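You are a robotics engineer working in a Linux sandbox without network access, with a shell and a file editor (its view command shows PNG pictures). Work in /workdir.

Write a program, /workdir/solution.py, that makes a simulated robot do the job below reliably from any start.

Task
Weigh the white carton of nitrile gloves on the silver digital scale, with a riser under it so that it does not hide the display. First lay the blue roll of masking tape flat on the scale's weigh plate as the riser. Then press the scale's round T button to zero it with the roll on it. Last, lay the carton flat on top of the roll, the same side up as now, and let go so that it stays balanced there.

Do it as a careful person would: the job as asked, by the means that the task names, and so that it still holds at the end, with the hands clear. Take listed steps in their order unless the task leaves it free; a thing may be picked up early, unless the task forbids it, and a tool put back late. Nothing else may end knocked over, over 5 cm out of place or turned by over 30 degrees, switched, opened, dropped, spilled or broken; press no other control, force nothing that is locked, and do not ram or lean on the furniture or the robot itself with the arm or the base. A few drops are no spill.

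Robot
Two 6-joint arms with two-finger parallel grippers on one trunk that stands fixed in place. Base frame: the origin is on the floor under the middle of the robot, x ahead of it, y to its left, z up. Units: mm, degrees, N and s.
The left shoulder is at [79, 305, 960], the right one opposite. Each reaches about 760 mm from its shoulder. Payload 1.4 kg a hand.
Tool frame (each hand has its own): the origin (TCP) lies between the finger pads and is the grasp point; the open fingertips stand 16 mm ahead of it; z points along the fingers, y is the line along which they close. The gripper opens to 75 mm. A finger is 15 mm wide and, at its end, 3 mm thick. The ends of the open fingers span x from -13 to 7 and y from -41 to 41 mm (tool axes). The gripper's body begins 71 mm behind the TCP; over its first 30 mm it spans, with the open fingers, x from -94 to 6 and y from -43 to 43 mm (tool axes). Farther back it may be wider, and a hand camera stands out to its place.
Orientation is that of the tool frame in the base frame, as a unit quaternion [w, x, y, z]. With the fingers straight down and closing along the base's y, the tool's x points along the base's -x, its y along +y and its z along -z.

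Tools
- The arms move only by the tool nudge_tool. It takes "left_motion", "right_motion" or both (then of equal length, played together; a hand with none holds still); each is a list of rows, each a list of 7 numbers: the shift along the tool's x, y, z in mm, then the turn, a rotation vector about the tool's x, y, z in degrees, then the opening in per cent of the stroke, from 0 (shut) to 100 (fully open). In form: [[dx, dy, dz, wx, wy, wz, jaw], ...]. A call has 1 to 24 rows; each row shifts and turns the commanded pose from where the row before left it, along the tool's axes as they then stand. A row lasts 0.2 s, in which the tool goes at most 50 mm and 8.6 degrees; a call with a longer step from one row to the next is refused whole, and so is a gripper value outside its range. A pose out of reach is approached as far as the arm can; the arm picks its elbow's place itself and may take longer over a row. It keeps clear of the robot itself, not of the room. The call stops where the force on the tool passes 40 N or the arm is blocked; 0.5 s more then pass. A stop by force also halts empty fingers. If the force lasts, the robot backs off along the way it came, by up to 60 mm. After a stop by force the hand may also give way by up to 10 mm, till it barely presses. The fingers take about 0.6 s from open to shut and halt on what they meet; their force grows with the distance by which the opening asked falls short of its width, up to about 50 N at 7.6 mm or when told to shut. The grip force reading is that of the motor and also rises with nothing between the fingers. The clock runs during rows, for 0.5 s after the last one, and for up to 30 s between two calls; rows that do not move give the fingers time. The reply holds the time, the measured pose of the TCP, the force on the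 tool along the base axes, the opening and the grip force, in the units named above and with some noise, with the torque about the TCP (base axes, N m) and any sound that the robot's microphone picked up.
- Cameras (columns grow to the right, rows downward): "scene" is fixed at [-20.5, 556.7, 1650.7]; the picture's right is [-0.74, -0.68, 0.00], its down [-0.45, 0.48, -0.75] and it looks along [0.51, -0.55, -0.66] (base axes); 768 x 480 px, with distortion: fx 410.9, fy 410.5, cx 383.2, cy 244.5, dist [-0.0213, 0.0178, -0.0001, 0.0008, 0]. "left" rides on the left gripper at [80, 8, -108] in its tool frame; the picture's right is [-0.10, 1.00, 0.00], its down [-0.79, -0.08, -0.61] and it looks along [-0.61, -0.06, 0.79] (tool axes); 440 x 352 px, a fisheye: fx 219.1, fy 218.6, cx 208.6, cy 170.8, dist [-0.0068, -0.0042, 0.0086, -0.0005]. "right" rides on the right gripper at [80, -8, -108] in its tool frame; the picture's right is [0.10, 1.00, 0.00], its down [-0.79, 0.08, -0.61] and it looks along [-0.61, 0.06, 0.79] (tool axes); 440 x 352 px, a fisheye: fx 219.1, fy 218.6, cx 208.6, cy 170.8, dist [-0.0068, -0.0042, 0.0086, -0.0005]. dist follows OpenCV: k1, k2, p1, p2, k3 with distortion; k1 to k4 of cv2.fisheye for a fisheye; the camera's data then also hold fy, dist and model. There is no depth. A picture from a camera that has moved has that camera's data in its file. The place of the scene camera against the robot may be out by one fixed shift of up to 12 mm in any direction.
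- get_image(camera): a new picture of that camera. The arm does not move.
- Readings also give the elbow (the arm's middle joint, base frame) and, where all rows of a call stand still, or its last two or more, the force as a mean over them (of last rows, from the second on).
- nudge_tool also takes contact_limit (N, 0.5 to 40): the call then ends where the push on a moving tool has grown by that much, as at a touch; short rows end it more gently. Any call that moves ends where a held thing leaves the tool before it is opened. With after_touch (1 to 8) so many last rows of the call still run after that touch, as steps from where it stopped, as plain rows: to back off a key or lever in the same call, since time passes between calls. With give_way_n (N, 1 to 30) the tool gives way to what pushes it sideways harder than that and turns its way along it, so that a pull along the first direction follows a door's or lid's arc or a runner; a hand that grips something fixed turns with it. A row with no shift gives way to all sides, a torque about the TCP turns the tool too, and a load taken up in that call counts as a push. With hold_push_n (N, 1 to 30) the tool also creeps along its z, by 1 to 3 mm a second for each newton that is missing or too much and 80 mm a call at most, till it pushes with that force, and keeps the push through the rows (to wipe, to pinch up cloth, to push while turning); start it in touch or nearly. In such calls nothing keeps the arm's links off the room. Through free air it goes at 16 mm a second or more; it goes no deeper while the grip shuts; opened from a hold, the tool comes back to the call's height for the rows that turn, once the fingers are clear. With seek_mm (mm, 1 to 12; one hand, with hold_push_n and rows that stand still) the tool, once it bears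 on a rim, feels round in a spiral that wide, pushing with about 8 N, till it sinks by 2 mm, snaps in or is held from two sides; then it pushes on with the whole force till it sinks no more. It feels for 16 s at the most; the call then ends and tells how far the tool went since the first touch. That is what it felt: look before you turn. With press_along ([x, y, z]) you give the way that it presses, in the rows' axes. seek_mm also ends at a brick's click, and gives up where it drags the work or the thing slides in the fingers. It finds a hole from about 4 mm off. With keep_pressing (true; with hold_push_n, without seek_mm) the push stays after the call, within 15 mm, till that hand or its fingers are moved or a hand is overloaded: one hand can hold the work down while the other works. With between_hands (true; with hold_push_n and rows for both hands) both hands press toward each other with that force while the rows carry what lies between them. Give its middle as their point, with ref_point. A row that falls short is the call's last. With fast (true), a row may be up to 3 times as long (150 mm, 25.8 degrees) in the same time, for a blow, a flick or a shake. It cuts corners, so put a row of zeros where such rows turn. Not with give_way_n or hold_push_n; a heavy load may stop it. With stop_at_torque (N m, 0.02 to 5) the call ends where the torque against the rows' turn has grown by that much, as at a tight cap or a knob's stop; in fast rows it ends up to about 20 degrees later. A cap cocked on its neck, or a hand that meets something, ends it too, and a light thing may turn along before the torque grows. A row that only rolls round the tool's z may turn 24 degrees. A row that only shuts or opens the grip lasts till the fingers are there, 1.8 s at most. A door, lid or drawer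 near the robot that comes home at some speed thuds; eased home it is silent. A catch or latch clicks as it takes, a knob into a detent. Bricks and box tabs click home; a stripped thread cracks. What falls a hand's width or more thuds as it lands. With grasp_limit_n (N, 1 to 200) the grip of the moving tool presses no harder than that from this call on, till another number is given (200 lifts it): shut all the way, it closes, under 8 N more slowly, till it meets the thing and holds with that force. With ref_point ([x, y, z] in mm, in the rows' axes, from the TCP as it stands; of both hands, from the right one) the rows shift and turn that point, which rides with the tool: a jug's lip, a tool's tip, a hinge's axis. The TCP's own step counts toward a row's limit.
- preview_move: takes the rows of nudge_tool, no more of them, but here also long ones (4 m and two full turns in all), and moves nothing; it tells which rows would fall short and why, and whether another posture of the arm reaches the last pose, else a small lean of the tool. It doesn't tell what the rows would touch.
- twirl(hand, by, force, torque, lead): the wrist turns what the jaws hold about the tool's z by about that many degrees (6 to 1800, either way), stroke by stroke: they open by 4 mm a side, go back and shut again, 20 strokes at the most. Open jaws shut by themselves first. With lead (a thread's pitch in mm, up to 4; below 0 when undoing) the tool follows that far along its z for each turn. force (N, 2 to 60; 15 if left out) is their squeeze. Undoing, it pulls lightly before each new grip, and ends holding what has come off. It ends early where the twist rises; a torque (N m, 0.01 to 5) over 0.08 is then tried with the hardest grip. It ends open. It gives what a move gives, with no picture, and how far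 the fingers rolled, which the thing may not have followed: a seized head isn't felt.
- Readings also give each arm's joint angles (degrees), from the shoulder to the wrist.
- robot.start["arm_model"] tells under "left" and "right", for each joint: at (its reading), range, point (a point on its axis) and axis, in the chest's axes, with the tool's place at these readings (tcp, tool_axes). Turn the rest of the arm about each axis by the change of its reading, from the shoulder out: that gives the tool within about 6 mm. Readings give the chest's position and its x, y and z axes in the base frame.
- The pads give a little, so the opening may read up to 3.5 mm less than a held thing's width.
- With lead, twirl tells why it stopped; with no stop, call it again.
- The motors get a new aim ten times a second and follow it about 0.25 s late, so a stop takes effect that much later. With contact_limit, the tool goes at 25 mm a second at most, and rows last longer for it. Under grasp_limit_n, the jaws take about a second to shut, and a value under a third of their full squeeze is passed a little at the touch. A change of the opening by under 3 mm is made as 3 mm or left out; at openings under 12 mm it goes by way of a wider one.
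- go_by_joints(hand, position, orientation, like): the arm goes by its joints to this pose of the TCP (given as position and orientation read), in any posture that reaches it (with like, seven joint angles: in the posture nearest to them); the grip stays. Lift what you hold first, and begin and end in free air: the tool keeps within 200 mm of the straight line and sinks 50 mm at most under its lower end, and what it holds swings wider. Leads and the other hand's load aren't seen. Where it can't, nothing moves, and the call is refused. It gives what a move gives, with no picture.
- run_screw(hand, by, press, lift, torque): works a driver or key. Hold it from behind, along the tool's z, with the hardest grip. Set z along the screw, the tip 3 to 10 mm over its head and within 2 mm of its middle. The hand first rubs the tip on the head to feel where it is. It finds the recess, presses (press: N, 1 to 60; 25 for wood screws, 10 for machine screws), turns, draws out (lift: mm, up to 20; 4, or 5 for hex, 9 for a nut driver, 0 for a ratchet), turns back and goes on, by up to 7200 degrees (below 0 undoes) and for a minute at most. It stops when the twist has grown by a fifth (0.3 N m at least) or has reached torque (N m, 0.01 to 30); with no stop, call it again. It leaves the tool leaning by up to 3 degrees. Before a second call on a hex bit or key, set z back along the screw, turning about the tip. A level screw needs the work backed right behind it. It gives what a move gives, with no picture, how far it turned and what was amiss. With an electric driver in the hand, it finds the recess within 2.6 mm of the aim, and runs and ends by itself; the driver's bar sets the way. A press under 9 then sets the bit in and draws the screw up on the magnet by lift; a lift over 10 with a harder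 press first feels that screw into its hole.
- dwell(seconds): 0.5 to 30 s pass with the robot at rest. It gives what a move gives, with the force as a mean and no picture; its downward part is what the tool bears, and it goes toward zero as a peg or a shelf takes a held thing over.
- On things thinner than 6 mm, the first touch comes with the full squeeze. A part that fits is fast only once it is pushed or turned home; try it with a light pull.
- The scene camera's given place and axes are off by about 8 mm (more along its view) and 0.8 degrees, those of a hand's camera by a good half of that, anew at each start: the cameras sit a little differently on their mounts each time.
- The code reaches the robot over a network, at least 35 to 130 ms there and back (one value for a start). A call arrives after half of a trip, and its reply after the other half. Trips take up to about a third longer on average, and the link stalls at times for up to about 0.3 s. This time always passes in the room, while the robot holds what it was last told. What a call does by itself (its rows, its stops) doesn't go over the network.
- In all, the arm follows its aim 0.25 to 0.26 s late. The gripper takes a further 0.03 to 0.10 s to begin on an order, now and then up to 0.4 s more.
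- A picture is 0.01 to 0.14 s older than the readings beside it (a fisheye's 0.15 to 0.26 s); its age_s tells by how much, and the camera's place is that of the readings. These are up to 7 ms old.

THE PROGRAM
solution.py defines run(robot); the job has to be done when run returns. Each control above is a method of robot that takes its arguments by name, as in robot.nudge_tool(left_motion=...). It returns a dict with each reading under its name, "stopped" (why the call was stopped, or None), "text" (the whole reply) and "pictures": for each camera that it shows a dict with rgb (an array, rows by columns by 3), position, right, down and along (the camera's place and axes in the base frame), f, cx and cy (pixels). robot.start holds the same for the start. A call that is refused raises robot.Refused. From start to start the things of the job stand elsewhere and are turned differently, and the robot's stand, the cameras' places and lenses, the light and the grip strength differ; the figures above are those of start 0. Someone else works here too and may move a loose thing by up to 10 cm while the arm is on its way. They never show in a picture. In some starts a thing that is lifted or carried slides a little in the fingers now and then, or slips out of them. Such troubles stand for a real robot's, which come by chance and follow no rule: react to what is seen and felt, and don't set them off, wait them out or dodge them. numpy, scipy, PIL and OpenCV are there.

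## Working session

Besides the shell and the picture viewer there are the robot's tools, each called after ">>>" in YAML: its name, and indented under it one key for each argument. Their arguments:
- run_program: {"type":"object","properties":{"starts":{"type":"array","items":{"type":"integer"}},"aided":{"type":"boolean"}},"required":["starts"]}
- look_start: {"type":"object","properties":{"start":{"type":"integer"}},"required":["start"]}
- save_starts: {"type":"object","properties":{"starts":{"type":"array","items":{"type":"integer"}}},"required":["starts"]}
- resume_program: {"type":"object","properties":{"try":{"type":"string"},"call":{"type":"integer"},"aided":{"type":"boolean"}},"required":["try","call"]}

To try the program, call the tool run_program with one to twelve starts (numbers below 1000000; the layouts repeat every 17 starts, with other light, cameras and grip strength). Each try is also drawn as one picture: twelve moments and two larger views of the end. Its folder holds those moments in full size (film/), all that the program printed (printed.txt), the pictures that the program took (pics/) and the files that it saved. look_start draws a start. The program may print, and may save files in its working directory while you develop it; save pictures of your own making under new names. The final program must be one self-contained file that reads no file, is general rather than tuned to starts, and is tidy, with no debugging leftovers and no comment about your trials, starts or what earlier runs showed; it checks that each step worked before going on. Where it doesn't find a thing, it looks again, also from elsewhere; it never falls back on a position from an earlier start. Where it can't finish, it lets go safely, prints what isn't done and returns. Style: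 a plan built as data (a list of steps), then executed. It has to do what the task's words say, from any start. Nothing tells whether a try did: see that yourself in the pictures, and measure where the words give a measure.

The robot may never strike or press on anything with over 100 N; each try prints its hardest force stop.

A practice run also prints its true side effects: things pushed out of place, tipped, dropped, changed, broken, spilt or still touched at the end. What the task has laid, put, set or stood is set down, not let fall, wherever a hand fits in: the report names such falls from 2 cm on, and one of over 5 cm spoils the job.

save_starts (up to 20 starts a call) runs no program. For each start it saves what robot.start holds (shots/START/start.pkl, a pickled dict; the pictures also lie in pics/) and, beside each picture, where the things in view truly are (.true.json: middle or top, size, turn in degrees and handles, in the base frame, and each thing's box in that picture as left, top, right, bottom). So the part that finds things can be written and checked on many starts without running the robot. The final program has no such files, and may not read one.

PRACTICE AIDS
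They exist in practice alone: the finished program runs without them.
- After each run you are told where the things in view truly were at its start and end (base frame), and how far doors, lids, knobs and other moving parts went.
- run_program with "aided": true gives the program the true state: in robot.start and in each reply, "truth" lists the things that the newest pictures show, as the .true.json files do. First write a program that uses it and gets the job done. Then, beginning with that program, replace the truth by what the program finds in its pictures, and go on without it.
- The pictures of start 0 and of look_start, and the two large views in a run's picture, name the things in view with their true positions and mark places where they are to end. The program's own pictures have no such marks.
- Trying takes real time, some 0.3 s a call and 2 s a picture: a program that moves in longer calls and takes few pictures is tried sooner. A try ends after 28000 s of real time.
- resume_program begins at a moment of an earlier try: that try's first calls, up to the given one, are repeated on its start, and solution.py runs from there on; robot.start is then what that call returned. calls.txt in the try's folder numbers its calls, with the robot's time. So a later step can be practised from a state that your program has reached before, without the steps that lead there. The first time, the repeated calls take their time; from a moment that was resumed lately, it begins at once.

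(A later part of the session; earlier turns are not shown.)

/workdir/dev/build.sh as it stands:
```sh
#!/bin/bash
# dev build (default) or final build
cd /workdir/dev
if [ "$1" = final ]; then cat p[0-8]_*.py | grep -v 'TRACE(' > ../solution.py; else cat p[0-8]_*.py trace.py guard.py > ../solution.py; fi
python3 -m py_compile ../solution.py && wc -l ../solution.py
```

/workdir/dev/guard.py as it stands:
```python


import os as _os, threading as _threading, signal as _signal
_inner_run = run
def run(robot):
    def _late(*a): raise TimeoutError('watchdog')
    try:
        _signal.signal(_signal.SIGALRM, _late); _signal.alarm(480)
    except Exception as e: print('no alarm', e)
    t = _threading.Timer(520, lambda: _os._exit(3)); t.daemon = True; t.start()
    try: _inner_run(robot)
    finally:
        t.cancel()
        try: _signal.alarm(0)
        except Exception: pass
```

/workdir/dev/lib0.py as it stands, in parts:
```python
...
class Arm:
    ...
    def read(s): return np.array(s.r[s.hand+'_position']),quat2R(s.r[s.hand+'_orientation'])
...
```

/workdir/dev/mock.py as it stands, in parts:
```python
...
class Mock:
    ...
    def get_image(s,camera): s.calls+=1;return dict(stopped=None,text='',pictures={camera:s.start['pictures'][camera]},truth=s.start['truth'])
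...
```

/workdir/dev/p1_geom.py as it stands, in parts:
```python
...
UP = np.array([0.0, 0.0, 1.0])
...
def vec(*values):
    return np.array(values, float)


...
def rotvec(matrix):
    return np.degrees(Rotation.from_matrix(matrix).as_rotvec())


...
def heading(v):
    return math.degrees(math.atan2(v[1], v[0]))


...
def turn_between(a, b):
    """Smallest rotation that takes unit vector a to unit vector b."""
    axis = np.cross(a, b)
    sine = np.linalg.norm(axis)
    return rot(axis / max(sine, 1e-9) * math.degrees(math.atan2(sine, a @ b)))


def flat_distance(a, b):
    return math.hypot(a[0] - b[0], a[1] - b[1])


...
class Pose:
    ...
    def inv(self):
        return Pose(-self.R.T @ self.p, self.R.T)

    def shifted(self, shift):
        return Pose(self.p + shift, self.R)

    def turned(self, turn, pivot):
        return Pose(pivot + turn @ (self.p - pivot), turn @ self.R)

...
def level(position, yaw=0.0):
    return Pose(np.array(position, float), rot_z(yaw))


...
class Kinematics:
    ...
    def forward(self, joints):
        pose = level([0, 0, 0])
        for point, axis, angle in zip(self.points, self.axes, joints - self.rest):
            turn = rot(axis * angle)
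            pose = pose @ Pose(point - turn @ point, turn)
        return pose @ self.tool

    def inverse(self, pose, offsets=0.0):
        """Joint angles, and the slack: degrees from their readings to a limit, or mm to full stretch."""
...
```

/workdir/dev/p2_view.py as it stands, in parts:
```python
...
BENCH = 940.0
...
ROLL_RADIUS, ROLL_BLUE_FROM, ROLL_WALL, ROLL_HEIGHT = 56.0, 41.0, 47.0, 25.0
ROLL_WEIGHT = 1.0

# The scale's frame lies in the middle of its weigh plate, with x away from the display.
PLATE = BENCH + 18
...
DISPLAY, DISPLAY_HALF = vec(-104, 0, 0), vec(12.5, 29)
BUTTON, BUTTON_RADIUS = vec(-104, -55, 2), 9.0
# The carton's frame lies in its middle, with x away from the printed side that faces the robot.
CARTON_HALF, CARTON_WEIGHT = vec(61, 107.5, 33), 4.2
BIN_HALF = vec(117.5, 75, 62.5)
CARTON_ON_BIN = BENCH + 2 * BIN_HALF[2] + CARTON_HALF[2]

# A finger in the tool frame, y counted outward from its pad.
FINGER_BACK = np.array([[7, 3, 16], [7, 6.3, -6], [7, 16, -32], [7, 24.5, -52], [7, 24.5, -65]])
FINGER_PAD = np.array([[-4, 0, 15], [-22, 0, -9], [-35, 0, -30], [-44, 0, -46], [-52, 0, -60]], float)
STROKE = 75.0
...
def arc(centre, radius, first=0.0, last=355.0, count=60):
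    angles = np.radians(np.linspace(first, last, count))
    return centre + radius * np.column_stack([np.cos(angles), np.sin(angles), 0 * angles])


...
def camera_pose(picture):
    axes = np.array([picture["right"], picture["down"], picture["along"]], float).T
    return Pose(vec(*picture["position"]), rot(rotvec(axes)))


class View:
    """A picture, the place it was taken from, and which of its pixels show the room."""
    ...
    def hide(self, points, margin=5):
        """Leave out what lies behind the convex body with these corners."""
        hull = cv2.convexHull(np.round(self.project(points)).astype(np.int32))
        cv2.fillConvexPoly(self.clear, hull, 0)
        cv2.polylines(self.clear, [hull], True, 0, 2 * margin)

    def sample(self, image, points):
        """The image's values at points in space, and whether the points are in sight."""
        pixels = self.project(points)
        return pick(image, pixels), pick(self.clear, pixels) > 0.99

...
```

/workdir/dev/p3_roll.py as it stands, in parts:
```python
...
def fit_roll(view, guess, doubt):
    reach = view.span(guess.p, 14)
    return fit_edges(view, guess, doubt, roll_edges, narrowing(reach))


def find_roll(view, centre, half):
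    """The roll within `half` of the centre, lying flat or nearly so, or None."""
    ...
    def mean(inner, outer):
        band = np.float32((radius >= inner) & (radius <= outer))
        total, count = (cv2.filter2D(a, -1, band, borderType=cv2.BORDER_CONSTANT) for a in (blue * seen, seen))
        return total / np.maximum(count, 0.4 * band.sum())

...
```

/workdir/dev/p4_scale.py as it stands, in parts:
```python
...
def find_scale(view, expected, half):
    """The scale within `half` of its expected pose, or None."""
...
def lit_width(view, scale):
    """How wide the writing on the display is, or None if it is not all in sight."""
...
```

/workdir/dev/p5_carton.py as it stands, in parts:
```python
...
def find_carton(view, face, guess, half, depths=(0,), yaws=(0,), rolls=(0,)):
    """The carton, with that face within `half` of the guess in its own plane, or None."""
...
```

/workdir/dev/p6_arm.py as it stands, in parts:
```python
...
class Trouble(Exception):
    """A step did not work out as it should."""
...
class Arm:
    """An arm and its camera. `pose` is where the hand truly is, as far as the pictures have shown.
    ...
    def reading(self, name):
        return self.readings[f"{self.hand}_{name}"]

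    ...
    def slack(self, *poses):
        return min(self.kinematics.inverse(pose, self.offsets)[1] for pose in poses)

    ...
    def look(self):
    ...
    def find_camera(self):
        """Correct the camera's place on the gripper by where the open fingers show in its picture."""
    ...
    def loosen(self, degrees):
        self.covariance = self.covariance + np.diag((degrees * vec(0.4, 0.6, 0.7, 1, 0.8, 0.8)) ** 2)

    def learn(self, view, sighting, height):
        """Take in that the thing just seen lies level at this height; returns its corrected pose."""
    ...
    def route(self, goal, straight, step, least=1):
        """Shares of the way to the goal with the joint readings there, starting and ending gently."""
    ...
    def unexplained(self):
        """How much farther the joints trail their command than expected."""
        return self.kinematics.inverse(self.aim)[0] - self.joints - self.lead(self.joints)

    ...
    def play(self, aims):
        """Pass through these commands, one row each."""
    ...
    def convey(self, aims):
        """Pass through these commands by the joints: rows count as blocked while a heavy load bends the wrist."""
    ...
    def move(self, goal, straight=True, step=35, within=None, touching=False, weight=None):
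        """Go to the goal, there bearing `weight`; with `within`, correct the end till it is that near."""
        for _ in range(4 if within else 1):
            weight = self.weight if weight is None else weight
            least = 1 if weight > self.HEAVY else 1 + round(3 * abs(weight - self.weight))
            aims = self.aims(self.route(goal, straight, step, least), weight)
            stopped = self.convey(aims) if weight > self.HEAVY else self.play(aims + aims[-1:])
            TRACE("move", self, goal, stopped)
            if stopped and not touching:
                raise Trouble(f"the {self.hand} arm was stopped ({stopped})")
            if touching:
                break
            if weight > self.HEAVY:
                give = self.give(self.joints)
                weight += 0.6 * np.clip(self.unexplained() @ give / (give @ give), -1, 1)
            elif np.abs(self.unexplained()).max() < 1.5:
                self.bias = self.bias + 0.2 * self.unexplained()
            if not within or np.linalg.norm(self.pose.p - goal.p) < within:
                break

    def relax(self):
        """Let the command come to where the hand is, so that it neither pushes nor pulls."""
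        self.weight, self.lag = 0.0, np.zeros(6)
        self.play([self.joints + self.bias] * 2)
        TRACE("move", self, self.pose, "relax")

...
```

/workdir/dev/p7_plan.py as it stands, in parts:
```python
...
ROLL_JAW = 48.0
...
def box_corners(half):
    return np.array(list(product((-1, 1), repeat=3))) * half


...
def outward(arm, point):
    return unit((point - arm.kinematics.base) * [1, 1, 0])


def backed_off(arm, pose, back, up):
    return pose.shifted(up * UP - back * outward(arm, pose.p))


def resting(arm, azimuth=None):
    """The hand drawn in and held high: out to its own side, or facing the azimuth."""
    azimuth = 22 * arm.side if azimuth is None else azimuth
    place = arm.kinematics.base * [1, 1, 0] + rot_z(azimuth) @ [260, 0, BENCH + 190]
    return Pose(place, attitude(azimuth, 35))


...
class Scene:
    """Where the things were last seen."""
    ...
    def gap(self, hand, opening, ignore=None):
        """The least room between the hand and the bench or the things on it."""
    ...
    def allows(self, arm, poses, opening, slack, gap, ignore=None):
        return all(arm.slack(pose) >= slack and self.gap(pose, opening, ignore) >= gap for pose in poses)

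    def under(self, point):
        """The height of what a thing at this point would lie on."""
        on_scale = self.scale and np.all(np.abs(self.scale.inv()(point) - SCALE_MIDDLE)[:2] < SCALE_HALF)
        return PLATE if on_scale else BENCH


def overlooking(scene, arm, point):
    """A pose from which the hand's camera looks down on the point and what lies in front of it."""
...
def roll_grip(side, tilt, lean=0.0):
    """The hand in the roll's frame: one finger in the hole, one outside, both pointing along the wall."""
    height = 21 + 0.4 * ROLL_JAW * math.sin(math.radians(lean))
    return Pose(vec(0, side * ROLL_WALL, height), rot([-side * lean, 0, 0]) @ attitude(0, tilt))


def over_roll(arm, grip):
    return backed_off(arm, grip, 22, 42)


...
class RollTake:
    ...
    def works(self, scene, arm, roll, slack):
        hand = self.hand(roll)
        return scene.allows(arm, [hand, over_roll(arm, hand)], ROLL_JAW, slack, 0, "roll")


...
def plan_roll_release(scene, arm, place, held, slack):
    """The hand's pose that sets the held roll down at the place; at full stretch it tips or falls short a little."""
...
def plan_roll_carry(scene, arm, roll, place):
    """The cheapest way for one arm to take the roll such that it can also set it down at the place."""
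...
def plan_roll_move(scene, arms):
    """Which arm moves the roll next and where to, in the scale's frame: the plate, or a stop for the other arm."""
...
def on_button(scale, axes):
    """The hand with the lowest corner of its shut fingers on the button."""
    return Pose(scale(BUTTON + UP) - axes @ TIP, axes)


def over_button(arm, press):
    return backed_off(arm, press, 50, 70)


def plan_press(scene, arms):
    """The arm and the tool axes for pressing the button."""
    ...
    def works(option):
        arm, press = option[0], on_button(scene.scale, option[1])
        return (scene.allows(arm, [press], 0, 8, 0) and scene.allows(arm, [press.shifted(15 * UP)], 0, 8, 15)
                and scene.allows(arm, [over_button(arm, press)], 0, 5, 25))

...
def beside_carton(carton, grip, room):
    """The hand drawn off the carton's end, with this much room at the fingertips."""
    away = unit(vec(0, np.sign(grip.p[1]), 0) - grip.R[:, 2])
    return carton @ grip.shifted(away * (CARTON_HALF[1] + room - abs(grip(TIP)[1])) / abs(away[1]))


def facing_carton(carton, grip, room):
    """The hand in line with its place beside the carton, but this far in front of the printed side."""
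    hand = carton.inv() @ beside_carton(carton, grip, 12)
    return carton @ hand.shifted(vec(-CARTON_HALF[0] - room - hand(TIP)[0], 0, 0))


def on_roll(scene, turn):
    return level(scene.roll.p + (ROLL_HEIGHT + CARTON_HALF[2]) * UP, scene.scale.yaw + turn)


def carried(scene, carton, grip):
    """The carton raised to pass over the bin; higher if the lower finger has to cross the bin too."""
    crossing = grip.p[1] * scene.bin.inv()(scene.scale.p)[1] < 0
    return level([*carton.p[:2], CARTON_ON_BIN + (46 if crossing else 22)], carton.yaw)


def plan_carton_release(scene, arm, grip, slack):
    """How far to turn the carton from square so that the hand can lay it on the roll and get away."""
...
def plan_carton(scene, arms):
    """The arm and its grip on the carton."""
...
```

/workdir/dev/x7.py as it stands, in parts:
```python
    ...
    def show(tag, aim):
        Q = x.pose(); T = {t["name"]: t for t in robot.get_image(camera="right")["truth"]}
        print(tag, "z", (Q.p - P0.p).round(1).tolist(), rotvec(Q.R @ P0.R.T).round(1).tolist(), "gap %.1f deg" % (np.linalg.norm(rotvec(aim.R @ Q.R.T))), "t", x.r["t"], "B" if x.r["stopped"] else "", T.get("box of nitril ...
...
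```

View /workdir/start0/pics/000_scene.png

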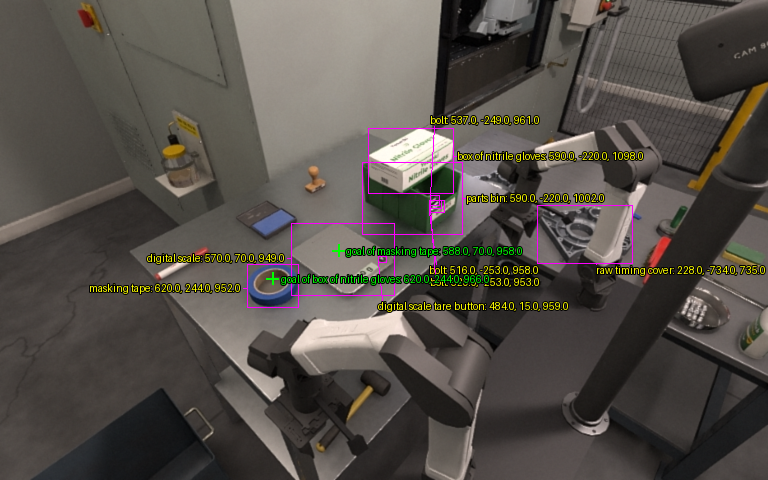

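```bash
cd /workdir/dev; cp p8_job.py old_p8.txt; cat > p8_job.py <<'EOF'


# ---------------------------------------------------------------- the job

THINGS = ("scale", "roll", "carton")
WORK_AREA, WORK_HALF = vec(620, 0, 0), (300, 560)
ROLL_OUTLINE = np.vstack([arc(height * UP, ROLL_RADIUS, 0, 345, 24) for height in (0, ROLL_HEIGHT)])
SCALE_FRONT = np.vstack([arc(BUTTON, 16, 0, 345, 24), DISPLAY_FRAME, SCALE_SIDES[0]])
ZERO_WIDTH = (20, 38)  # "0 g" is this wide on the display; three digits are wider


def slant(pose):
    return math.degrees(math.acos(min(1.0, pose.R[2, 2])))


def levelled(pose, about):
    """The pose made level by a turn about this point of the thing."""
    return pose.turned(turn_between(pose.R[:, 2], UP), pose(about))


@dataclass
class Load:
    """A thing in the fingers: how it lies there, where it was taken, and the least opening that holds it."""
    name: str
    held: Pose
    origin: Pose
    thickness: float


class Job:
    def __init__(self, robot):
        self.robot = robot
        readings = dict(robot.start)
        self.arms = [Arm(robot, hand, readings) for hand in ("left", "right")]
        self.arm = self.arms[0]
        self.scene = Scene()
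        self.load, self.carton_grip, self.carton_taken = None, None, False
        self.presses = 0

    # Getting about

    def travel(self, arm, goal, within=None):
        """Move an empty hand through free air; it draws in first where the direct way passes too near a thing."""
        start, chain = arm.pose, arm.kinematics
        tucks = [resting(arm, heading(outward(arm, pose.p))) for pose in (start, goal)]

        def room(via):
            joints = [chain.inverse(pose)[0] for pose in (start, *via, goal)]
            return min(self.scene.gap(chain.forward(a + share * (b - a)), arm.jaw)
                       for a, b in zip(joints, joints[1:]) for share in np.linspace(0, 1, 15))

        enough = min(35, self.scene.gap(start, arm.jaw), self.scene.gap(goal, arm.jaw)) - 5
        for pose in max(([], tucks[:1], tucks[1:], tucks), key=lambda via: min(room(via), enough)):
            arm.move(pose, straight=False)
        arm.move(goal, straight=False, within=within)

    def rest(self, arm):
        if np.linalg.norm(arm.pose.p - resting(arm).p) > 60:
            self.travel(arm, resting(arm))

    def use(self, arm):
        """Make this the working arm, with the other one out of its way."""
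        self.arm = arm
        for other in self.arms:
            if other is not arm:
                self.rest(other)

    def vantage(self, view, points, stands):
        """Of these poses for the working hand, the one in which most of the points would be in sight."""
        now = self.arm.pose
        return max(stands, key=lambda stand: view.sample(view.light, (now @ stand.inv())(points))[1].mean().round(1))

    # Seeing

    def see_roll(self, view, arm, centre=None, half=(140, 140)):
        centre = self.scene.roll.p if centre is None else centre
        found = find_roll(view, vec(*centre[:2], (BENCH + PLATE) / 2), half)
        TRACE("found", "roll", found)
        if not found:
            return False
        height = self.scene.under(found.pose.p)
        if arm and slant(found.pose) > 4 + 2 * view.doubt[1]:
            self.scene.roll = found.pose
        else:
            self.scene.roll = level(arm.learn(view, found, height).p if arm else [*found.pose.p[:2], height])
        return True

    def see_scale(self, view, arm, expected=None, half=(120, 120)):
        found = find_scale(view, expected or self.scene.scale, half)
        TRACE("found", "scale", found)
        if found:
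            self.scene.scale = (levelled(arm.learn(view, found, PLATE), BUTTON) if arm
                                else level([*found.pose.p[:2], PLATE], found.pose.yaw))
        return bool(found)

    def see_carton(self, view, arm, near=False):
        """Find the printed side about where the carton was; `near` if that was a moment ago."""
        was = self.scene.carton
        if near:
            found = find_carton(view, SIDE, was, (25, 15), depths=(0, -10, 10))
        else:
            found = find_carton(view, SIDE, was, (90, 60), depths=range(-60, 61, 15), rolls=(0, -4, 4))
        return self.note_carton(found, view, arm)

    def sweep_for_carton(self, view, arm):
        guess = level(WORK_AREA + CARTON_ON_BIN * UP)
        if arm:
            found = find_carton(view, SIDE, guess, (WORK_HALF[1], 60), range(-150, 151, 25), (0, -15, 15))
        else:
            found = find_carton(view, TOP, guess, WORK_HALF[::-1], yaws=range(-30, 31, 6))
        return self.note_carton(found, view, arm)

    def note_carton(self, found, view, arm):
        """Note where the carton is; if it lies level on something known, the arm learns from that."""
        TRACE("found", "carton", found)
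        if not found:
            return False
        heights = [CARTON_ON_BIN, *(floor + CARTON_HALF[2] for floor in (BENCH, PLATE, PLATE + ROLL_HEIGHT))]
        height = min(heights, key=lambda h: abs(h - found.pose.p[2]))
        if not arm:
            self.scene.carton = level([*found.pose.p[:2], height], found.pose.yaw)
        elif slant(found.pose) < 4 + 2 * view.doubt[1]:
            self.scene.carton = levelled(arm.learn(view, found, height), SIDE.frame.p)
        else:
            self.scene.carton = found.pose
        if height == CARTON_ON_BIN and not self.carton_taken:
            self.scene.bin = self.scene.carton.shifted(-(CARTON_HALF[2] + BIN_HALF[2]) * UP)
        return True

    def scene_view(self):
        picture = self.robot.get_image(camera="scene")["pictures"]["scene"]
        return View(picture, camera_pose(picture), (15, 0.8))

    def views(self):
        """Pictures of the whole bench: from the fixed camera, then from both hands in several places."""
        yield self.scene_view(), None
        for azimuth in (0, -25, 20, -45):
            for arm in self.arms:
                self.use(arm)
                self.travel(arm, resting(arm, azimuth * arm.side).shifted(40 * UP))
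                yield arm.look(), arm

    def not_in(self, view, arm, names):
        """Look all over this picture for these things; returns those that it does not show."""
        finders = {"scale": lambda: self.see_scale(view, arm, level(WORK_AREA + PLATE * UP), WORK_HALF),
                   "roll": lambda: self.see_roll(view, arm, WORK_AREA, WORK_HALF),
                   "carton": lambda: self.sweep_for_carton(view, arm)}
        return [name for name in names if not finders[name]()]

    def search(self, *names):
        for view, arm in self.views():
            names = self.not_in(view, arm, names)
            if not names:
                return
        raise Trouble(f"cannot find the {' or the '.join(names)}")

    def inspect(self, name):
        """Look down on the scale or the roll from nearby, and all over the bench if it is not there."""
        arm = self.arm
        self.travel(arm, overlooking(self.scene, arm, getattr(self.scene, name).p))
        if not (self.see_scale if name == "scale" else self.see_roll)(arm.look(), arm):
            self.search(name)
            self.use(arm)

    # Holding

    def grasp(self, name, held, middle, thickness):
        self.arm.grip(0)
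        self.arm.load_at = held(middle)
        self.load = Load(name, held, self.arm.pose @ held, thickness)
        self.check_grip()

    def check_grip(self):
        if self.arm.opening < self.load.thickness:
            raise Trouble(f"the {self.load.name} is not in the fingers")

    def look_in_hand(self):
        """Measure how the held thing lies in the fingers; returns the picture with that thing left out."""
        self.check_grip()
        view, hand, load = self.arm.look(), self.arm.pose, self.load
        if load.name == "roll":
            outline = ROLL_OUTLINE
            found = fit_roll(view, hand @ load.held, vec(12, 12, 12, 12, 12, 0.1))
            found = found if found.quality > 0.5 else None
        else:
            outline = box_corners(CARTON_HALF)
            found = find_carton(view, SIDE, hand @ load.held, (25, 20), depths=(0, -12, 12), rolls=(0, -6, 6))
        TRACE("held", self, found)
        if found:
            load.held = hand.inv() @ found.pose
        view.hide((hand @ load.held)(outline))
        return view

    def bring(self, pose, **how):
        """Move the held thing to this pose."""
        self.arm.move(pose @ self.load.held.inv(), **how)
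        self.check_grip()

    def set_down(self, pose):
        """Lower the held thing a little past where it should touch, ease off, let go and draw away."""
        self.arm.move(pose.shifted(-3 * UP) @ self.load.held.inv(), step=6, touching=True, weight=0)
        self.release()

    def release(self):
        arm, load = self.arm, self.load
        arm.relax()
        hand, self.load = arm.pose, None
        setattr(self.scene, load.name, levelled(hand @ load.held, 0 * UP))
        arm.grip(ROLL_JAW if load.name == "roll" else STROKE)
        self.withdraw(hand)

    def withdraw(self, hand):
        """Draw the open fingers from this pose off the carton's end, or else up and back."""
        arm, grip, self.carton_grip = self.arm, self.carton_grip, None
        if grip:
            arm.move(beside_carton(hand @ grip.inv(), grip, 14), step=8, touching=True)
            arm.move(facing_carton(hand @ grip.inv(), grip, 70), touching=True)
        else:
            arm.move(over_roll(arm, hand), step=15, touching=True)

    def let_go(self):
        """After trouble: put what is still held back where it was, and get the hand into free air."""
        arm, load = self.arm, self.load
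        if load and arm.opening >= load.thickness:
            now = arm.pose @ load.held
            clear = carried(self.scene, now, self.carton_grip).p[2] if self.carton_grip else PLATE + 25
            for pose, height in ((now, clear), (load.origin, clear), (load.origin, load.origin.p[2] + 10)):
                self.bring(pose.shifted((height - pose.p[2]) * UP), step=60, weight=WEIGHTS[load.name])
            self.set_down(load.origin)
        elif load:
            self.release()
        elif self.scene.gap(arm.pose, arm.opening) < 30:
            self.withdraw(arm.pose)

    # Getting ready

    def survey(self):
        """Take in what the fixed camera shows while the hands are still out of its way."""
        self.not_in(self.scene_view(), None, THINGS)

    def raise_hands(self):
        for arm in self.arms:
            if arm.pose.p[2] < BENCH + 60:
                arm.move(Pose(vec(*arm.pose.p[:2], BENCH + 70), arm.pose.R))
            for azimuth in (None, 0):
                arm.move(resting(arm, azimuth), straight=False)
                if arm.find_camera():
                    break

    def find_things(self):
        missing = [name for name in THINGS if not getattr(self.scene, name)]
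        if missing:
            self.search(*missing)

    # The roll

    def lay_roll(self):
        self.use(min(self.arms, key=lambda arm: flat_distance(arm.kinematics.base, self.scene.roll.p)))
        self.inspect("scale")
        self.inspect("roll")
        for _ in range(2):
            arm, target = plan_roll_move(self.scene, self.arms)
            self.use(arm)
            self.take_roll(target)
            self.carry_roll(target)
            if not target.any():
                break

    def take_roll(self, target):
        arm, scene, take = self.arm, self.scene, None
        arm.grip(ROLL_JAW)
        for looks in range(10):
            if not (take and take.works(scene, arm, scene.roll, 2)):
                take = plan_roll_carry(scene, arm, scene.roll, scene.scale(target))[1]
                TRACE("take", take)
            if not take:
                raise Trouble(f"the {arm.hand} hand cannot reach the roll")
            grip = take.hand(scene.roll)
            if looks > 2 and np.linalg.norm(over_roll(arm, grip).p - arm.pose.p) < 5:
                break
            self.travel(arm, over_roll(arm, grip) if looks else backed_off(arm, grip, 80, 100), 3 if looks else None)
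            if not self.see_roll(arm.look(), arm):
                raise Trouble("the roll is not where it was")
        else:
            raise Trouble("the hand did not get over the roll")
        arm.move(grip, step=12, within=4)
        if not self.see_roll(arm.look(), arm) or np.linalg.norm(take.hand(scene.roll).p - arm.pose.p) > 10:
            raise Trouble("the fingers did not get astride the roll")
        self.grasp("roll", roll_grip(take.side, take.tilt).inv(), ROLL_HEIGHT / 2 * UP, 8)
        arm.move(over_roll(arm, grip), step=15, weight=WEIGHTS["roll"])

    def carry_roll(self, target):
        arm, scene = self.arm, self.scene

        def release():
            hand = plan_roll_release(scene, arm, scene.scale(target), self.load.held, 2)[1]
            if not hand:
                raise Trouble(f"the {arm.hand} hand cannot bring the roll there")
            return hand

        view = self.look_in_hand()
        for height in (28, 45, 70) if not target.any() else ():
            hand = release().shifted(height * UP)
            stands = [hand.shifted(scene.scale.R @ [-back, aside, 0])
                      for back in (40, 70, 100, 130) for aside in (0, -40, 40)]
            stands = [stand for stand in stands if scene.allows(arm, [stand], 20, 4, 15, "roll")]
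            arm.move(self.vantage(view, scene.scale(SCALE_FRONT), stands or [over_roll(arm, hand)]), step=25)
            view = self.look_in_hand()
            if self.see_scale(view, arm):
                break
        arm.move(backed_off(arm, release(), 8, 20 + PLATE - scene.scale(target)[2]), step=25)
        self.look_in_hand()
        hand = release()
        arm.move(backed_off(arm, hand, 3, 10), step=15, within=3)
        self.set_down(hand @ self.load.held)

    def roll_is_on_plate(self):
        scene = self.scene
        self.inspect("scale")
        self.inspect("roll")
        TRACE("offset", scene.scale.inv()(scene.roll.p))
        return flat_distance(scene.roll.p, scene.scale.p) < 15 and slant(scene.roll) < 1

    # The button

    def press_button(self):
        scene = self.scene
        arm, axes = plan_press(scene, sorted(self.arms, key=lambda a: a is not self.arm))
        self.use(arm)
        arm.grip(0)
        self.travel(arm, over_button(arm, on_button(scene.scale, axes)))
        if not self.see_scale(arm.look(), arm):
            self.inspect("scale")
            raise Trouble("the button was not in sight")
        for height in (28, 14):
            arm.move(on_button(scene.scale, axes).shifted(height * UP), step=20, within=2)
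            self.see_scale(arm.look(), arm, half=(25, 25))
        press = on_button(scene.scale, axes)
        arm.move(press.shifted(9 * UP), step=8, within=2)
        self.presses, arm.heard = self.presses + 1, ""
        arm.move(press.shifted(-(8 + 4 * self.presses) * UP), step=5, touching=True)
        TRACE("snap", arm)
        arm.move(press.shifted(25 * UP), step=15)
        arm.move(over_button(arm, press))

    def display_shows_zero(self):
        """Read the display; only if it cannot be read does the button's click have to do."""
        arm, scene = self.arm, self.scene
        for pose in (arm.pose, overlooking(scene, arm, scene.scale(DISPLAY))):
            self.travel(arm, pose)
            view = arm.look()
            width = self.see_scale(view, arm) and lit_width(view, scene.scale)
            TRACE("width", width, arm.heard)
            if width and width > ZERO_WIDTH[0]:
                return width < ZERO_WIDTH[1]
        return "click" in arm.heard

    # The carton

    def lay_carton(self):
        if self.carton_taken:
            self.find_carton_again()
        arm, grip = plan_carton(self.scene, self.arms)
        TRACE("grip plan", arm.hand, grip.p)
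        self.use(arm)
        self.take_carton(grip)
        self.carry_carton()

    def find_carton_again(self):
        if not self.see_carton(self.arm.look(), self.arm):
            self.search("carton")

    def take_carton(self, grip):
        arm, scene = self.arm, self.scene
        arm.grip(STROKE)
        for room in (90, 40):
            self.travel(arm, facing_carton(scene.carton, grip, room))
            if not self.see_carton(arm.look(), arm):
                self.search("carton")
                raise Trouble("the carton was not where it had been")
        arm.move(facing_carton(scene.carton, grip, 40), within=4)
        self.carton_grip = grip
        for room, enough in ((12, 2.0), (-12, 2.5), (None, 3.0)):
            for _ in range(5):
                goal = scene.carton @ grip if room is None else beside_carton(scene.carton, grip, room)
                miss = arm.pose.p - goal.p
                if abs(miss[2]) < enough and np.linalg.norm(miss) < 2 * enough:
                    break
                arm.move(goal, step=20 if room == 12 else 8, within=enough)
                if not self.see_carton(arm.look(), arm, near=True):
                    raise Trouble("lost sight of the carton")
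        self.carton_taken = True
        self.grasp("carton", arm.pose.inv() @ scene.carton, 0 * UP, 50)
        self.look_in_hand()
        arm.loosen(0.5)

    def carry_carton(self):
        arm, scene, grip = self.arm, self.scene, self.carton_grip

        def goal():
            turn = plan_carton_release(scene, arm, grip, 4)[1]
            if turn is None:
                raise Trouble(f"the {arm.hand} hand cannot bring the carton to the roll")
            return on_roll(scene, turn)

        arm.move(arm.pose, weight=WEIGHTS["carton"], touching=True)
        self.bring(carried(scene, scene.carton, grip), step=60, within=8)
        view = self.look_in_hand()
        for spread in (1.0, 1.5, 0.5):
            over = carried(scene, goal(), grip) @ self.load.held.inv()
            stands = [over.shifted(spread * vec(-back, aside, 0)) for back in (30, 60, 90) for aside in (0, -40, 40)]
            stands = [stand for stand in stands if scene.allows(arm, [stand], STROKE, 6, 10, "carton")]
            arm.move(self.vantage(view, scene.roll(ROLL_OUTLINE), stands or [over]), step=160)
            view = self.look_in_hand()
            if self.see_roll(view, arm):
                break
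        else:
            raise Trouble("the roll is not in sight")
        self.bring(carried(scene, goal(), grip), step=160)
        self.bring(goal().shifted(30 * UP), step=80)
        self.look_in_hand()
        carton = goal()
        self.bring(carton.shifted(12 * UP), step=60, within=4)
        self.set_down(carton)

    def carton_is_on_roll(self):
        scene = self.scene
        self.find_carton_again()
        TRACE("offset", scene.roll.inv()(scene.carton.p))
        return (flat_distance(scene.carton.p, scene.roll.p) < 22 and slant(scene.carton) < 1
                and abs(scene.carton.p[2] - on_roll(scene, 0).p[2]) < 8)

    def clear_hands(self):
        for arm in self.arms:
            self.rest(arm)


@dataclass
class Step:
    what: str
    act: Callable
    worked: Callable = None
    tries: int = 2


PLAN = [
    Step("look over the bench", Job.survey),
    Step("raise the hands", Job.raise_hands),
    Step("find the scale, the roll and the carton", Job.find_things),
    Step("lay the roll on the weigh plate", Job.lay_roll, Job.roll_is_on_plate, tries=6),
    Step("zero the scale with its T button", Job.press_button, Job.display_shows_zero, tries=4),
    Step("lay the carton on the roll", Job.lay_carton, Job.carton_is_on_roll, tries=5),
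    Step("take the hands clear", Job.clear_hands),
]


def attempt(job, what, action):
    """Whether the action ran through and did not answer False."""
    try:
        return action(job) in (None, True)
    except (Trouble, job.robot.Refused) as trouble:
        print(f"While trying to {what}: {trouble}.")
        return False


def carry_out(job, step):
    for _ in range(step.tries):
        TRACE("step", step.what)
        if attempt(job, step.what, step.act) and (not step.worked or attempt(job, step.what, step.worked)):
            return True
        print(f"This has not worked yet: {step.what}.")
        if not any(attempt(job, "let go", Job.let_go) for _ in range(3)):
            break
    return False


def run(robot):
    job = Job(robot)
    for index, step in enumerate(PLAN):
        if not carry_out(job, step):
            if not job.load:
                attempt(job, "take the hands clear", Job.clear_hands)
            print("Not done: " + "; ".join(rest.what for rest in PLAN[index:]) + ".")
            return
    print("Done: the carton lies on the roll on the zeroed scale.")
EOF
python3 - <<'EOF'
import re
s=open('p2_view.py').read()
s=s.replace("ROLL_WEIGHT = 1.0\n","").replace("CARTON_HALF, CARTON_WEIGHT = vec(61, 107.5, 33), 4.2","CARTON_HALF = vec(61, 107.5, 33)")
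s=s.replace("CARTON_ON_BIN = BENCH + 2 * BIN_HALF[2] + CARTON_HALF[2]\n","CARTON_ON_BIN = BENCH + 2 * BIN_HALF[2] + CARTON_HALF[2]\n\nWEIGHTS = {\"roll\": 1.0, \"carton\": 4.2}\n")
open('p2_view.py','w').write(s)
s=open('p7_plan.py').read()
s=s.replace("(46 if crossing else 22)","(60 if crossing else 38)")
open('p7_plan.py','w').write(s)
s=open('p6_arm.py').read()
old=s[s.index("        for _ in range(4 if within else 1):"):s.index("    def relax")]
new='''        for _ in range(4 if within else 1):
            weight = self.weight if weight is None else weight
            heavy = weight > self.HEAVY
            least = 1 if heavy else 1 + round(3 * abs(weight - self.weight))
            aims = self.aims(self.route(goal, straight, step, least), weight)
            stopped = self.convey(aims) if heavy else self.play(aims + aims[-1:])
            TRACE("move", self, goal, stopped)
            if touching:
                break
            if stopped:
                raise Trouble(f"the {self.hand} arm was stopped ({stopped})")
            if heavy:
                give = self.give(self.joints)
                self.weight = weight = weight + 0.6 * np.clip(self.unexplained() @ give / (give @ give), -1, 1)
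            elif np.abs(self.unexplained()).max() < 1.5:
                self.bias = self.bias + 0.2 * self.unexplained()
            if not within or np.linalg.norm(self.pose.p - goal.p) < within:
                break

'''
s=s.replace(old,new)
open('p6_arm.py','w').write(s)
EOF
cat > trace.py <<'EOF'


import pickle as _pickle, builtins as _b, time as _time
_LOG = []
_OUT = open("trace.txt", "w", buffering=1)
_T0 = _time.time()
def print(*a):
    _b.print(*a); _b.print("##", *a, file=_OUT)
def TRACE(kind, *a):
    print = lambda *x: _b.print(*x, file=_OUT)
    f = lambda v, n=1: str(np.round(np.asarray(v, float), n).tolist()).replace(", ", " ").replace(".0 ", " ").replace(".0]", "]")
    if kind == "move":
        arm, goal, stopped = a; p = arm.pose
        print(f" t{arm.readings['t']:.0f} {arm.hand[0]}", f(goal.p, 0), "err", f(p.p - goal.p), f(rotvec(p.R @ goal.R.T)), "sl%.0f" % arm.slack(goal), *(("W%.2f" % arm.weight, "un", f(arm.unexplained())) if arm.weight else ()), "w%.1f" % arm.opening, stopped or "", "SHORT" if any("reach" in k for k in arm.readings) else "", arm.readings.pop("heard", None) or "")
        for k in [k for k in arm.readings if "reach" in k]: del arm.readings[k]
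    elif kind == "grip": print(" grip", a[0].jaw, a[0].opening, a[0].reading("finger_force"))
    elif kind == "look":
        arm, picture, view = a
        _LOG.append(dict(hand=arm.hand, picture=picture, pose=(view.pose.p, view.pose.R), doubt=view.doubt, clear=view.clear > .5, tool=(arm.pose.p, arm.pose.R), opening=arm.opening, t=arm.readings["t"], joints=arm.joints, offsets=arm.offsets))
        print(f"  look #{len(_LOG) - 1}")
    elif kind == "snap": a[0].look()
    elif kind == "learn": print("   learn", f(a[2]), "off", f(a[0].offsets))
    elif kind == "found": print("   found", a[0], *((f(a[1].pose.p), f(rotvec(a[1].pose.R)), "q%.2f" % a[1].quality) if a[1] else ("NONE",)))
    elif kind == "held":
        job, s = a
        if s:
            was = job.arm.pose @ job.load.held
            print("   held", job.load.name, f(s.pose.p), "moved", f(s.pose.p - was.p), f(rotvec(s.pose.R @ was.R.T)), "q%.2f" % s.quality, "w", job.arm.opening)
        else: print("   held NONE w", job.arm.opening)
    elif kind == "display": pass
    elif kind == "print":
        if a[1] < .9: print("   print", f(a, 2))
    elif kind == "step": print("STEP", a[0], "real %.0f" % (_time.time() - _T0))
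    else: print("  ", kind, *[f(x, 2) if isinstance(x, (np.ndarray, float)) else x for x in a])

_plain_run = run
def run(robot):
    try: _plain_run(robot)
    finally: _pickle.dump(_LOG, open("views.pkl", "wb"))
EOF
sed -i 's/alarm(480)/alarm(900)/; s/Timer(520/Timer(940/' guard.py
./build.sh; timeout 250 python3 mock.py 1 2>&1 | tail -30; head -30 /tmp/trace.txt
```

```text
1602 ../solution.py
While trying to lay the roll on the weigh plate: the roll is not where it was.
This has not worked yet: lay the roll on the weigh plate.
While trying to lay the roll on the weigh plate: the roll is not where it was.
This has not worked yet: lay the roll on the weigh plate.
While trying to lay the roll on the weigh plate: the roll is not where it was.
This has not worked yet: lay the roll on the weigh plate.
While trying to lay the roll on the weigh plate: the roll is not where it was.
This has not worked yet: lay the roll on the weigh plate.
While trying to lay the roll on the weigh plate: the roll is not where it was.
This has not worked yet: lay the roll on the weigh plate.
While trying to lay the roll on the weigh plate: the roll is not where it was.
This has not worked yet: lay the roll on the weigh plate.
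Not done: lay the roll on the weigh plate; zero the scale with its T button; lay the carton on the roll; take the hands clear.
MOCK done 1 62 calls 10.2s
STEP look over the bench real 0
   found scale [596.8 139.8 971.7] [0.3 0.1 0.2] q0.82
   found roll [497.4 426.3 950.2] [0.7 -0.4 0] q1.00
   found carton [595 -154.8 1108.7] [-0.2 -0.2 -0.5] q0.94
STEP raise the hands real 2
 t2 l [295 377 1010] err [0.3 0.2 -0.6] [-0.1 0.5 0] sl7 w75.0   
 t5 l [301 397 1130] err [-0.1 0.2 5.2] [0.2 -1.4 0.3] sl13 w75.0   
   fingers left [-5.26 0.61 4.71] 0.72
 t7 r [293 -377 1010] err [0.2 0 -0.6] [0.2 0.6 -0] sl6 w75.0   
 t10 r [301 -397 1130] err [-0.2 0.1 5.2] [-0.2 -1.3 -0.3] sl13 w75.0   
   fingers right [-3.09 -1.96 1.57] 0.89
STEP find the scale, the roll and the carton real 2
STEP lay the roll on the weigh plate real 2
 t14 l [482 174 1093] err [0.2 -0.8 -3.6] [0.5 0.6 -0.4] sl11 w75.0   
  look #0
   found scale NONE
   found scale [596.8 139.8 971.7] [0.3 0.1 0.2] q0.82
 t17 l [382 393 1075] err [-1.2 -0 1.1] [-0.2 -0.6 0.2] sl23 w75.0   
  look #1
   found roll NONE
   found roll [497.4 426.3 950.2] [0.7 -0.4 0] q1.00
 grip 48.0 48.0 0.1
   take RollTake(side=1, tilt=35, yaw=16.100547614954646, lean=0)
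 t19 l [410 441 1061] err [0.7 1.1 -5.9] [-0.3 0.7 -0.2] sl33 w48.0   
  look #2
   found roll NONE
## While trying to lay the roll on the weigh plate: the roll is not where it was.
## This has not worked yet: lay the roll on the weigh plate.
STEP lay the roll on the weigh plate real 3
 t22 l [482 174 1093] err [-0.3 -1.1 -2.2] [0.3 0.5 0.1] sl11 w48.0   
```

>>> run_program:
  starts: [17,18,22]

```text
start 17: the program ran to its end; ended at 134 s after 102 calls; force stops 0; side effects: none; picture: runs/019_start17/film.png
truly, at the start (base frame, mm): masking tape middle [620.0, 244.0, 952.0], turned 101.0 degrees; digital scale pan top [588.0, 70.0, 958.0], turned -90.0 degrees; digital scale tare button middle [484.0, 15.0, 959.0], slid to -0.0 (shut 0.0, open 2.0); box of nitrile gloves middle [590.0, -220.0, 1098.0], turned -90.0 degrees; bolt middle [516.0, -253.0, 958.0], turned 82.0 degrees; bolt middle [529.0, -253.0, 953.0], turned 95.0 degrees; bolt middle [537.0, -249.0, 961.0], turned 78.0 degrees; bolt middle [562.0, -252.0, 953.0], turned 66.0 degrees; bolt middle [516.0, -191.0, 960.0], turned -96.0 degrees; bolt middle [572.0, -255.0, 958.0], turned 86.0 degrees; bolt middle [528.0, -187.0, 953.0], turned -94.0 degrees; bolt middle [538.0, -188.0, 960.0], turned -97.0 degrees; bolt middle [592.0, -253.0, 953.0], turned 86.0 degrees; bolt middle [560.0, -187.0, 953.0], turned -70.0 degrees; bolt middle [606.0, -252.0, 953.0], turned 97.0 degrees; bolt middle [575.0, -186.0, 956.0], turned -89.0 degrees
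truly, at the end (base frame, mm): masking tape middle [690.0, 295.0, 952.0], turned 104.0 degrees; digital scale pan top [588.0, 70.0, 958.0], turned -90.0 degrees; digital scale tare button middle [484.0, 15.0, 959.0], slid to -0.0 (shut 0.0, open 2.0); box of nitrile gloves middle [590.0, -220.0, 1098.0], turned -90.0 degrees; bolt middle [516.0, -253.0, 958.0], turned 82.0 degrees; bolt middle [529.0, -253.0, 953.0], turned 95.0 degrees; bolt middle [537.0, -249.0, 961.0], turned 78.0 degrees; bolt middle [562.0, -252.0, 953.0], turned 66.0 degrees; bolt middle [516.0, -191.0, 960.0], turned -96.0 degrees; bolt middle [572.0, -255.0, 958.0], turned 86.0 degrees; bolt middle [528.0, -187.0, 953.0], turned -94.0 degrees; bolt middle [538.0, -188.0, 960.0], turned -97.0 degrees; bolt middle [592.0, -253.0, 953.0], turned 86.0 degrees; parts bin middle [590.0, -220.0, 1002.0], turned -90.0 degrees; bolt middle [560.0, -187.0, 953.0], turned -70.0 degrees; bolt middle [606.0, -252.0, 953.0], turned 97.0 degrees
truly, parts that move: digital scale tare button slides from 0 (shut) to 2 (open) mm: -0 at the start, -0 to -0 on the way, -0 at the end
While trying to lay the roll on the weigh plate: the fingers did not get astride the roll.
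This has not worked yet: lay the roll on the weigh plate.
While trying to lay the roll on the weigh plate: the fingers did not get astride the roll.
This has not worked yet: lay the roll on the weigh plate.
While trying to lay the roll on the weigh plate: the fingers did not get astride the roll.
This has not worked yet: lay the roll on the weigh plate.
While trying to lay the roll on the weigh plate: the fingers did not get astride the roll.
This has not worked yet: lay the roll on the weigh plate.
While trying to lay the roll on the weigh plate: the fingers did not get astride the roll.
This has not worked yet: lay the roll on the weigh plate.
While trying to lay the roll on the weigh plate: the fingers did not get astride the roll.
This has not worked yet: lay the roll on the weigh plate.
Not done: lay the roll on the weigh plate; zero the scale with its T button; lay the carton on the roll; take the hands clear.

start 18: the program ran to its end; ended at 153 s after 119 calls; force stops 0; side effects: none; picture: runs/019_start18/film.png
truly, at the start (base frame, mm): masking tape middle [487.0, 403.0, 952.0], turned -7.0 degrees; digital scale pan top [588.0, 123.0, 958.0], turned -90.0 degrees; digital scale tare button middle [484.0, 68.0, 959.0], slid to -0.0 (shut 0.0, open 2.0); box of nitrile gloves middle [590.0, -170.0, 1098.0], turned -90.0 degrees; bolt middle [516.0, -203.0, 958.0], turned 82.0 degrees; bolt middle [529.0, -203.0, 953.0], turned 95.0 degrees; bolt middle [537.0, -199.0, 961.0], turned 78.0 degrees; bolt middle [562.0, -202.0, 953.0], turned 66.0 degrees; bolt middle [572.0, -205.0, 958.0], turned 86.0 degrees; bolt middle [592.0, -203.0, 953.0], turned 86.0 degrees; raw timing cover middle [228.0, -684.0, 735.0], turned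 -93.0 degrees; bolt middle [606.0, -202.0, 953.0], turned 97.0 degrees; bolt middle [621.0, -202.0, 953.0], turned 107.0 degrees; digital scale middle [570.0, 123.0, 949.0], turned -90.0 degrees; parts bin middle [590.0, -170.0, 1002.0], turned -90.0 degrees; chip brush middle [-20.0, -630.0, 759.0], turned -87.0 degrees
truly, at the end (base frame, mm): masking tape middle [584.0, 124.0, 970.0], turned -37.0 degrees; digital scale pan top [588.0, 123.0, 958.0], turned -90.0 degrees; digital scale tare button middle [484.0, 68.0, 959.0], slid to -0.0 (shut 0.0, open 2.0); box of nitrile gloves middle [585.0, 124.0, 1016.0], turned -90.0 degrees; bolt middle [516.0, -203.0, 958.0], turned 82.0 degrees; bolt middle [529.0, -203.0, 953.0], turned 95.0 degrees; bolt middle [537.0, -199.0, 961.0], turned 78.0 degrees; bolt middle [561.0, -203.0, 953.0], turned 66.0 degrees; bolt middle [572.0, -205.0, 958.0], turned 85.0 degrees; bolt middle [592.0, -203.0, 953.0], turned 86.0 degrees; bolt middle [607.0, -203.0, 953.0], turned 97.0 degrees; parts bin middle [590.0, -170.0, 1002.0], turned -90.0 degrees; digital scale middle [570.0, 123.0, 949.0], turned -90.0 degrees; bolt middle [621.0, -202.0, 953.0], turned 108.0 degrees; bolt middle [575.0, -137.0, 956.0], turned -89.0 degrees; bolt middle [589.0, -138.0, 953.0], turned -104.0 degrees
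truly, parts that move: digital scale tare button slides from 0 (shut) to 2 (open) mm: -0 at the start, -0 to 2 on the way, -0 at the end
Done: the carton lies on the roll on the zeroed scale.

start 22: the program ran to its end; ended at 150 s after 115 calls; force stops 0; side effects: none; picture: runs/019_start22/film.png
truly, at the start (base frame, mm): masking tape middle [493.0, 200.0, 952.0], turned 26.0 degrees; digital scale pan top [515.0, -10.0, 958.0], turned -90.0 degrees; digital scale tare button middle [411.0, -65.0, 959.0], slid to -0.0 (shut 0.0, open 2.0); box of nitrile gloves middle [590.0, -270.0, 1098.0], turned -90.0 degrees; bolt middle [516.0, -303.0, 958.0], turned 82.0 degrees; bolt middle [529.0, -303.0, 953.0], turned 95.0 degrees; bolt middle [537.0, -299.0, 961.0], turned 78.0 degrees; bolt middle [562.0, -302.0, 953.0], turned 66.0 degrees; bolt middle [572.0, -305.0, 958.0], turned 86.0 degrees; bolt middle [592.0, -303.0, 953.0], turned 86.0 degrees; bolt middle [606.0, -302.0, 953.0], turned 97.0 degrees; parts bin middle [590.0, -270.0, 1002.0], turned -90.0 degrees; digital scale middle [497.0, -10.0, 949.0], turned -90.0 degrees; raw timing cover middle [228.0, -784.0, 735.0], turned -93.0 degrees
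truly, at the end (base frame, mm): masking tape middle [535.0, 15.0, 970.0], turned 7.0 degrees; digital scale pan top [515.0, -10.0, 958.0], turned -90.0 degrees; digital scale tare button middle [411.0, -65.0, 959.0], slid to -0.0 (shut 0.0, open 2.0); box of nitrile gloves middle [538.0, 23.0, 1016.0], turned -88.0 degrees; bolt middle [516.0, -303.0, 958.0], turned 82.0 degrees; bolt middle [529.0, -303.0, 953.0], turned 95.0 degrees; bolt middle [537.0, -299.0, 961.0], turned 78.0 degrees; bolt middle [562.0, -302.0, 953.0], turned 66.0 degrees; bolt middle [572.0, -305.0, 958.0], turned 86.0 degrees; bolt middle [592.0, -303.0, 953.0], turned 86.0 degrees; parts bin middle [590.0, -270.0, 1002.0], turned -90.0 degrees; bolt middle [606.0, -302.0, 953.0], turned 97.0 degrees; bolt middle [575.0, -236.0, 956.0], turned -89.0 degrees; bolt middle [589.0, -237.0, 953.0], turned -105.0 degrees; bolt middle [621.0, -302.0, 953.0], turned 107.0 degrees; bolt middle [599.0, -239.0, 959.0], turned -112.0 degrees
truly, parts that move: digital scale tare button slides from 0 (shut) to 2 (open) mm: -0 at the start, -0 to 2 on the way, -0 at the end
Done: the carton lies on the roll on the zeroed scale.
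```

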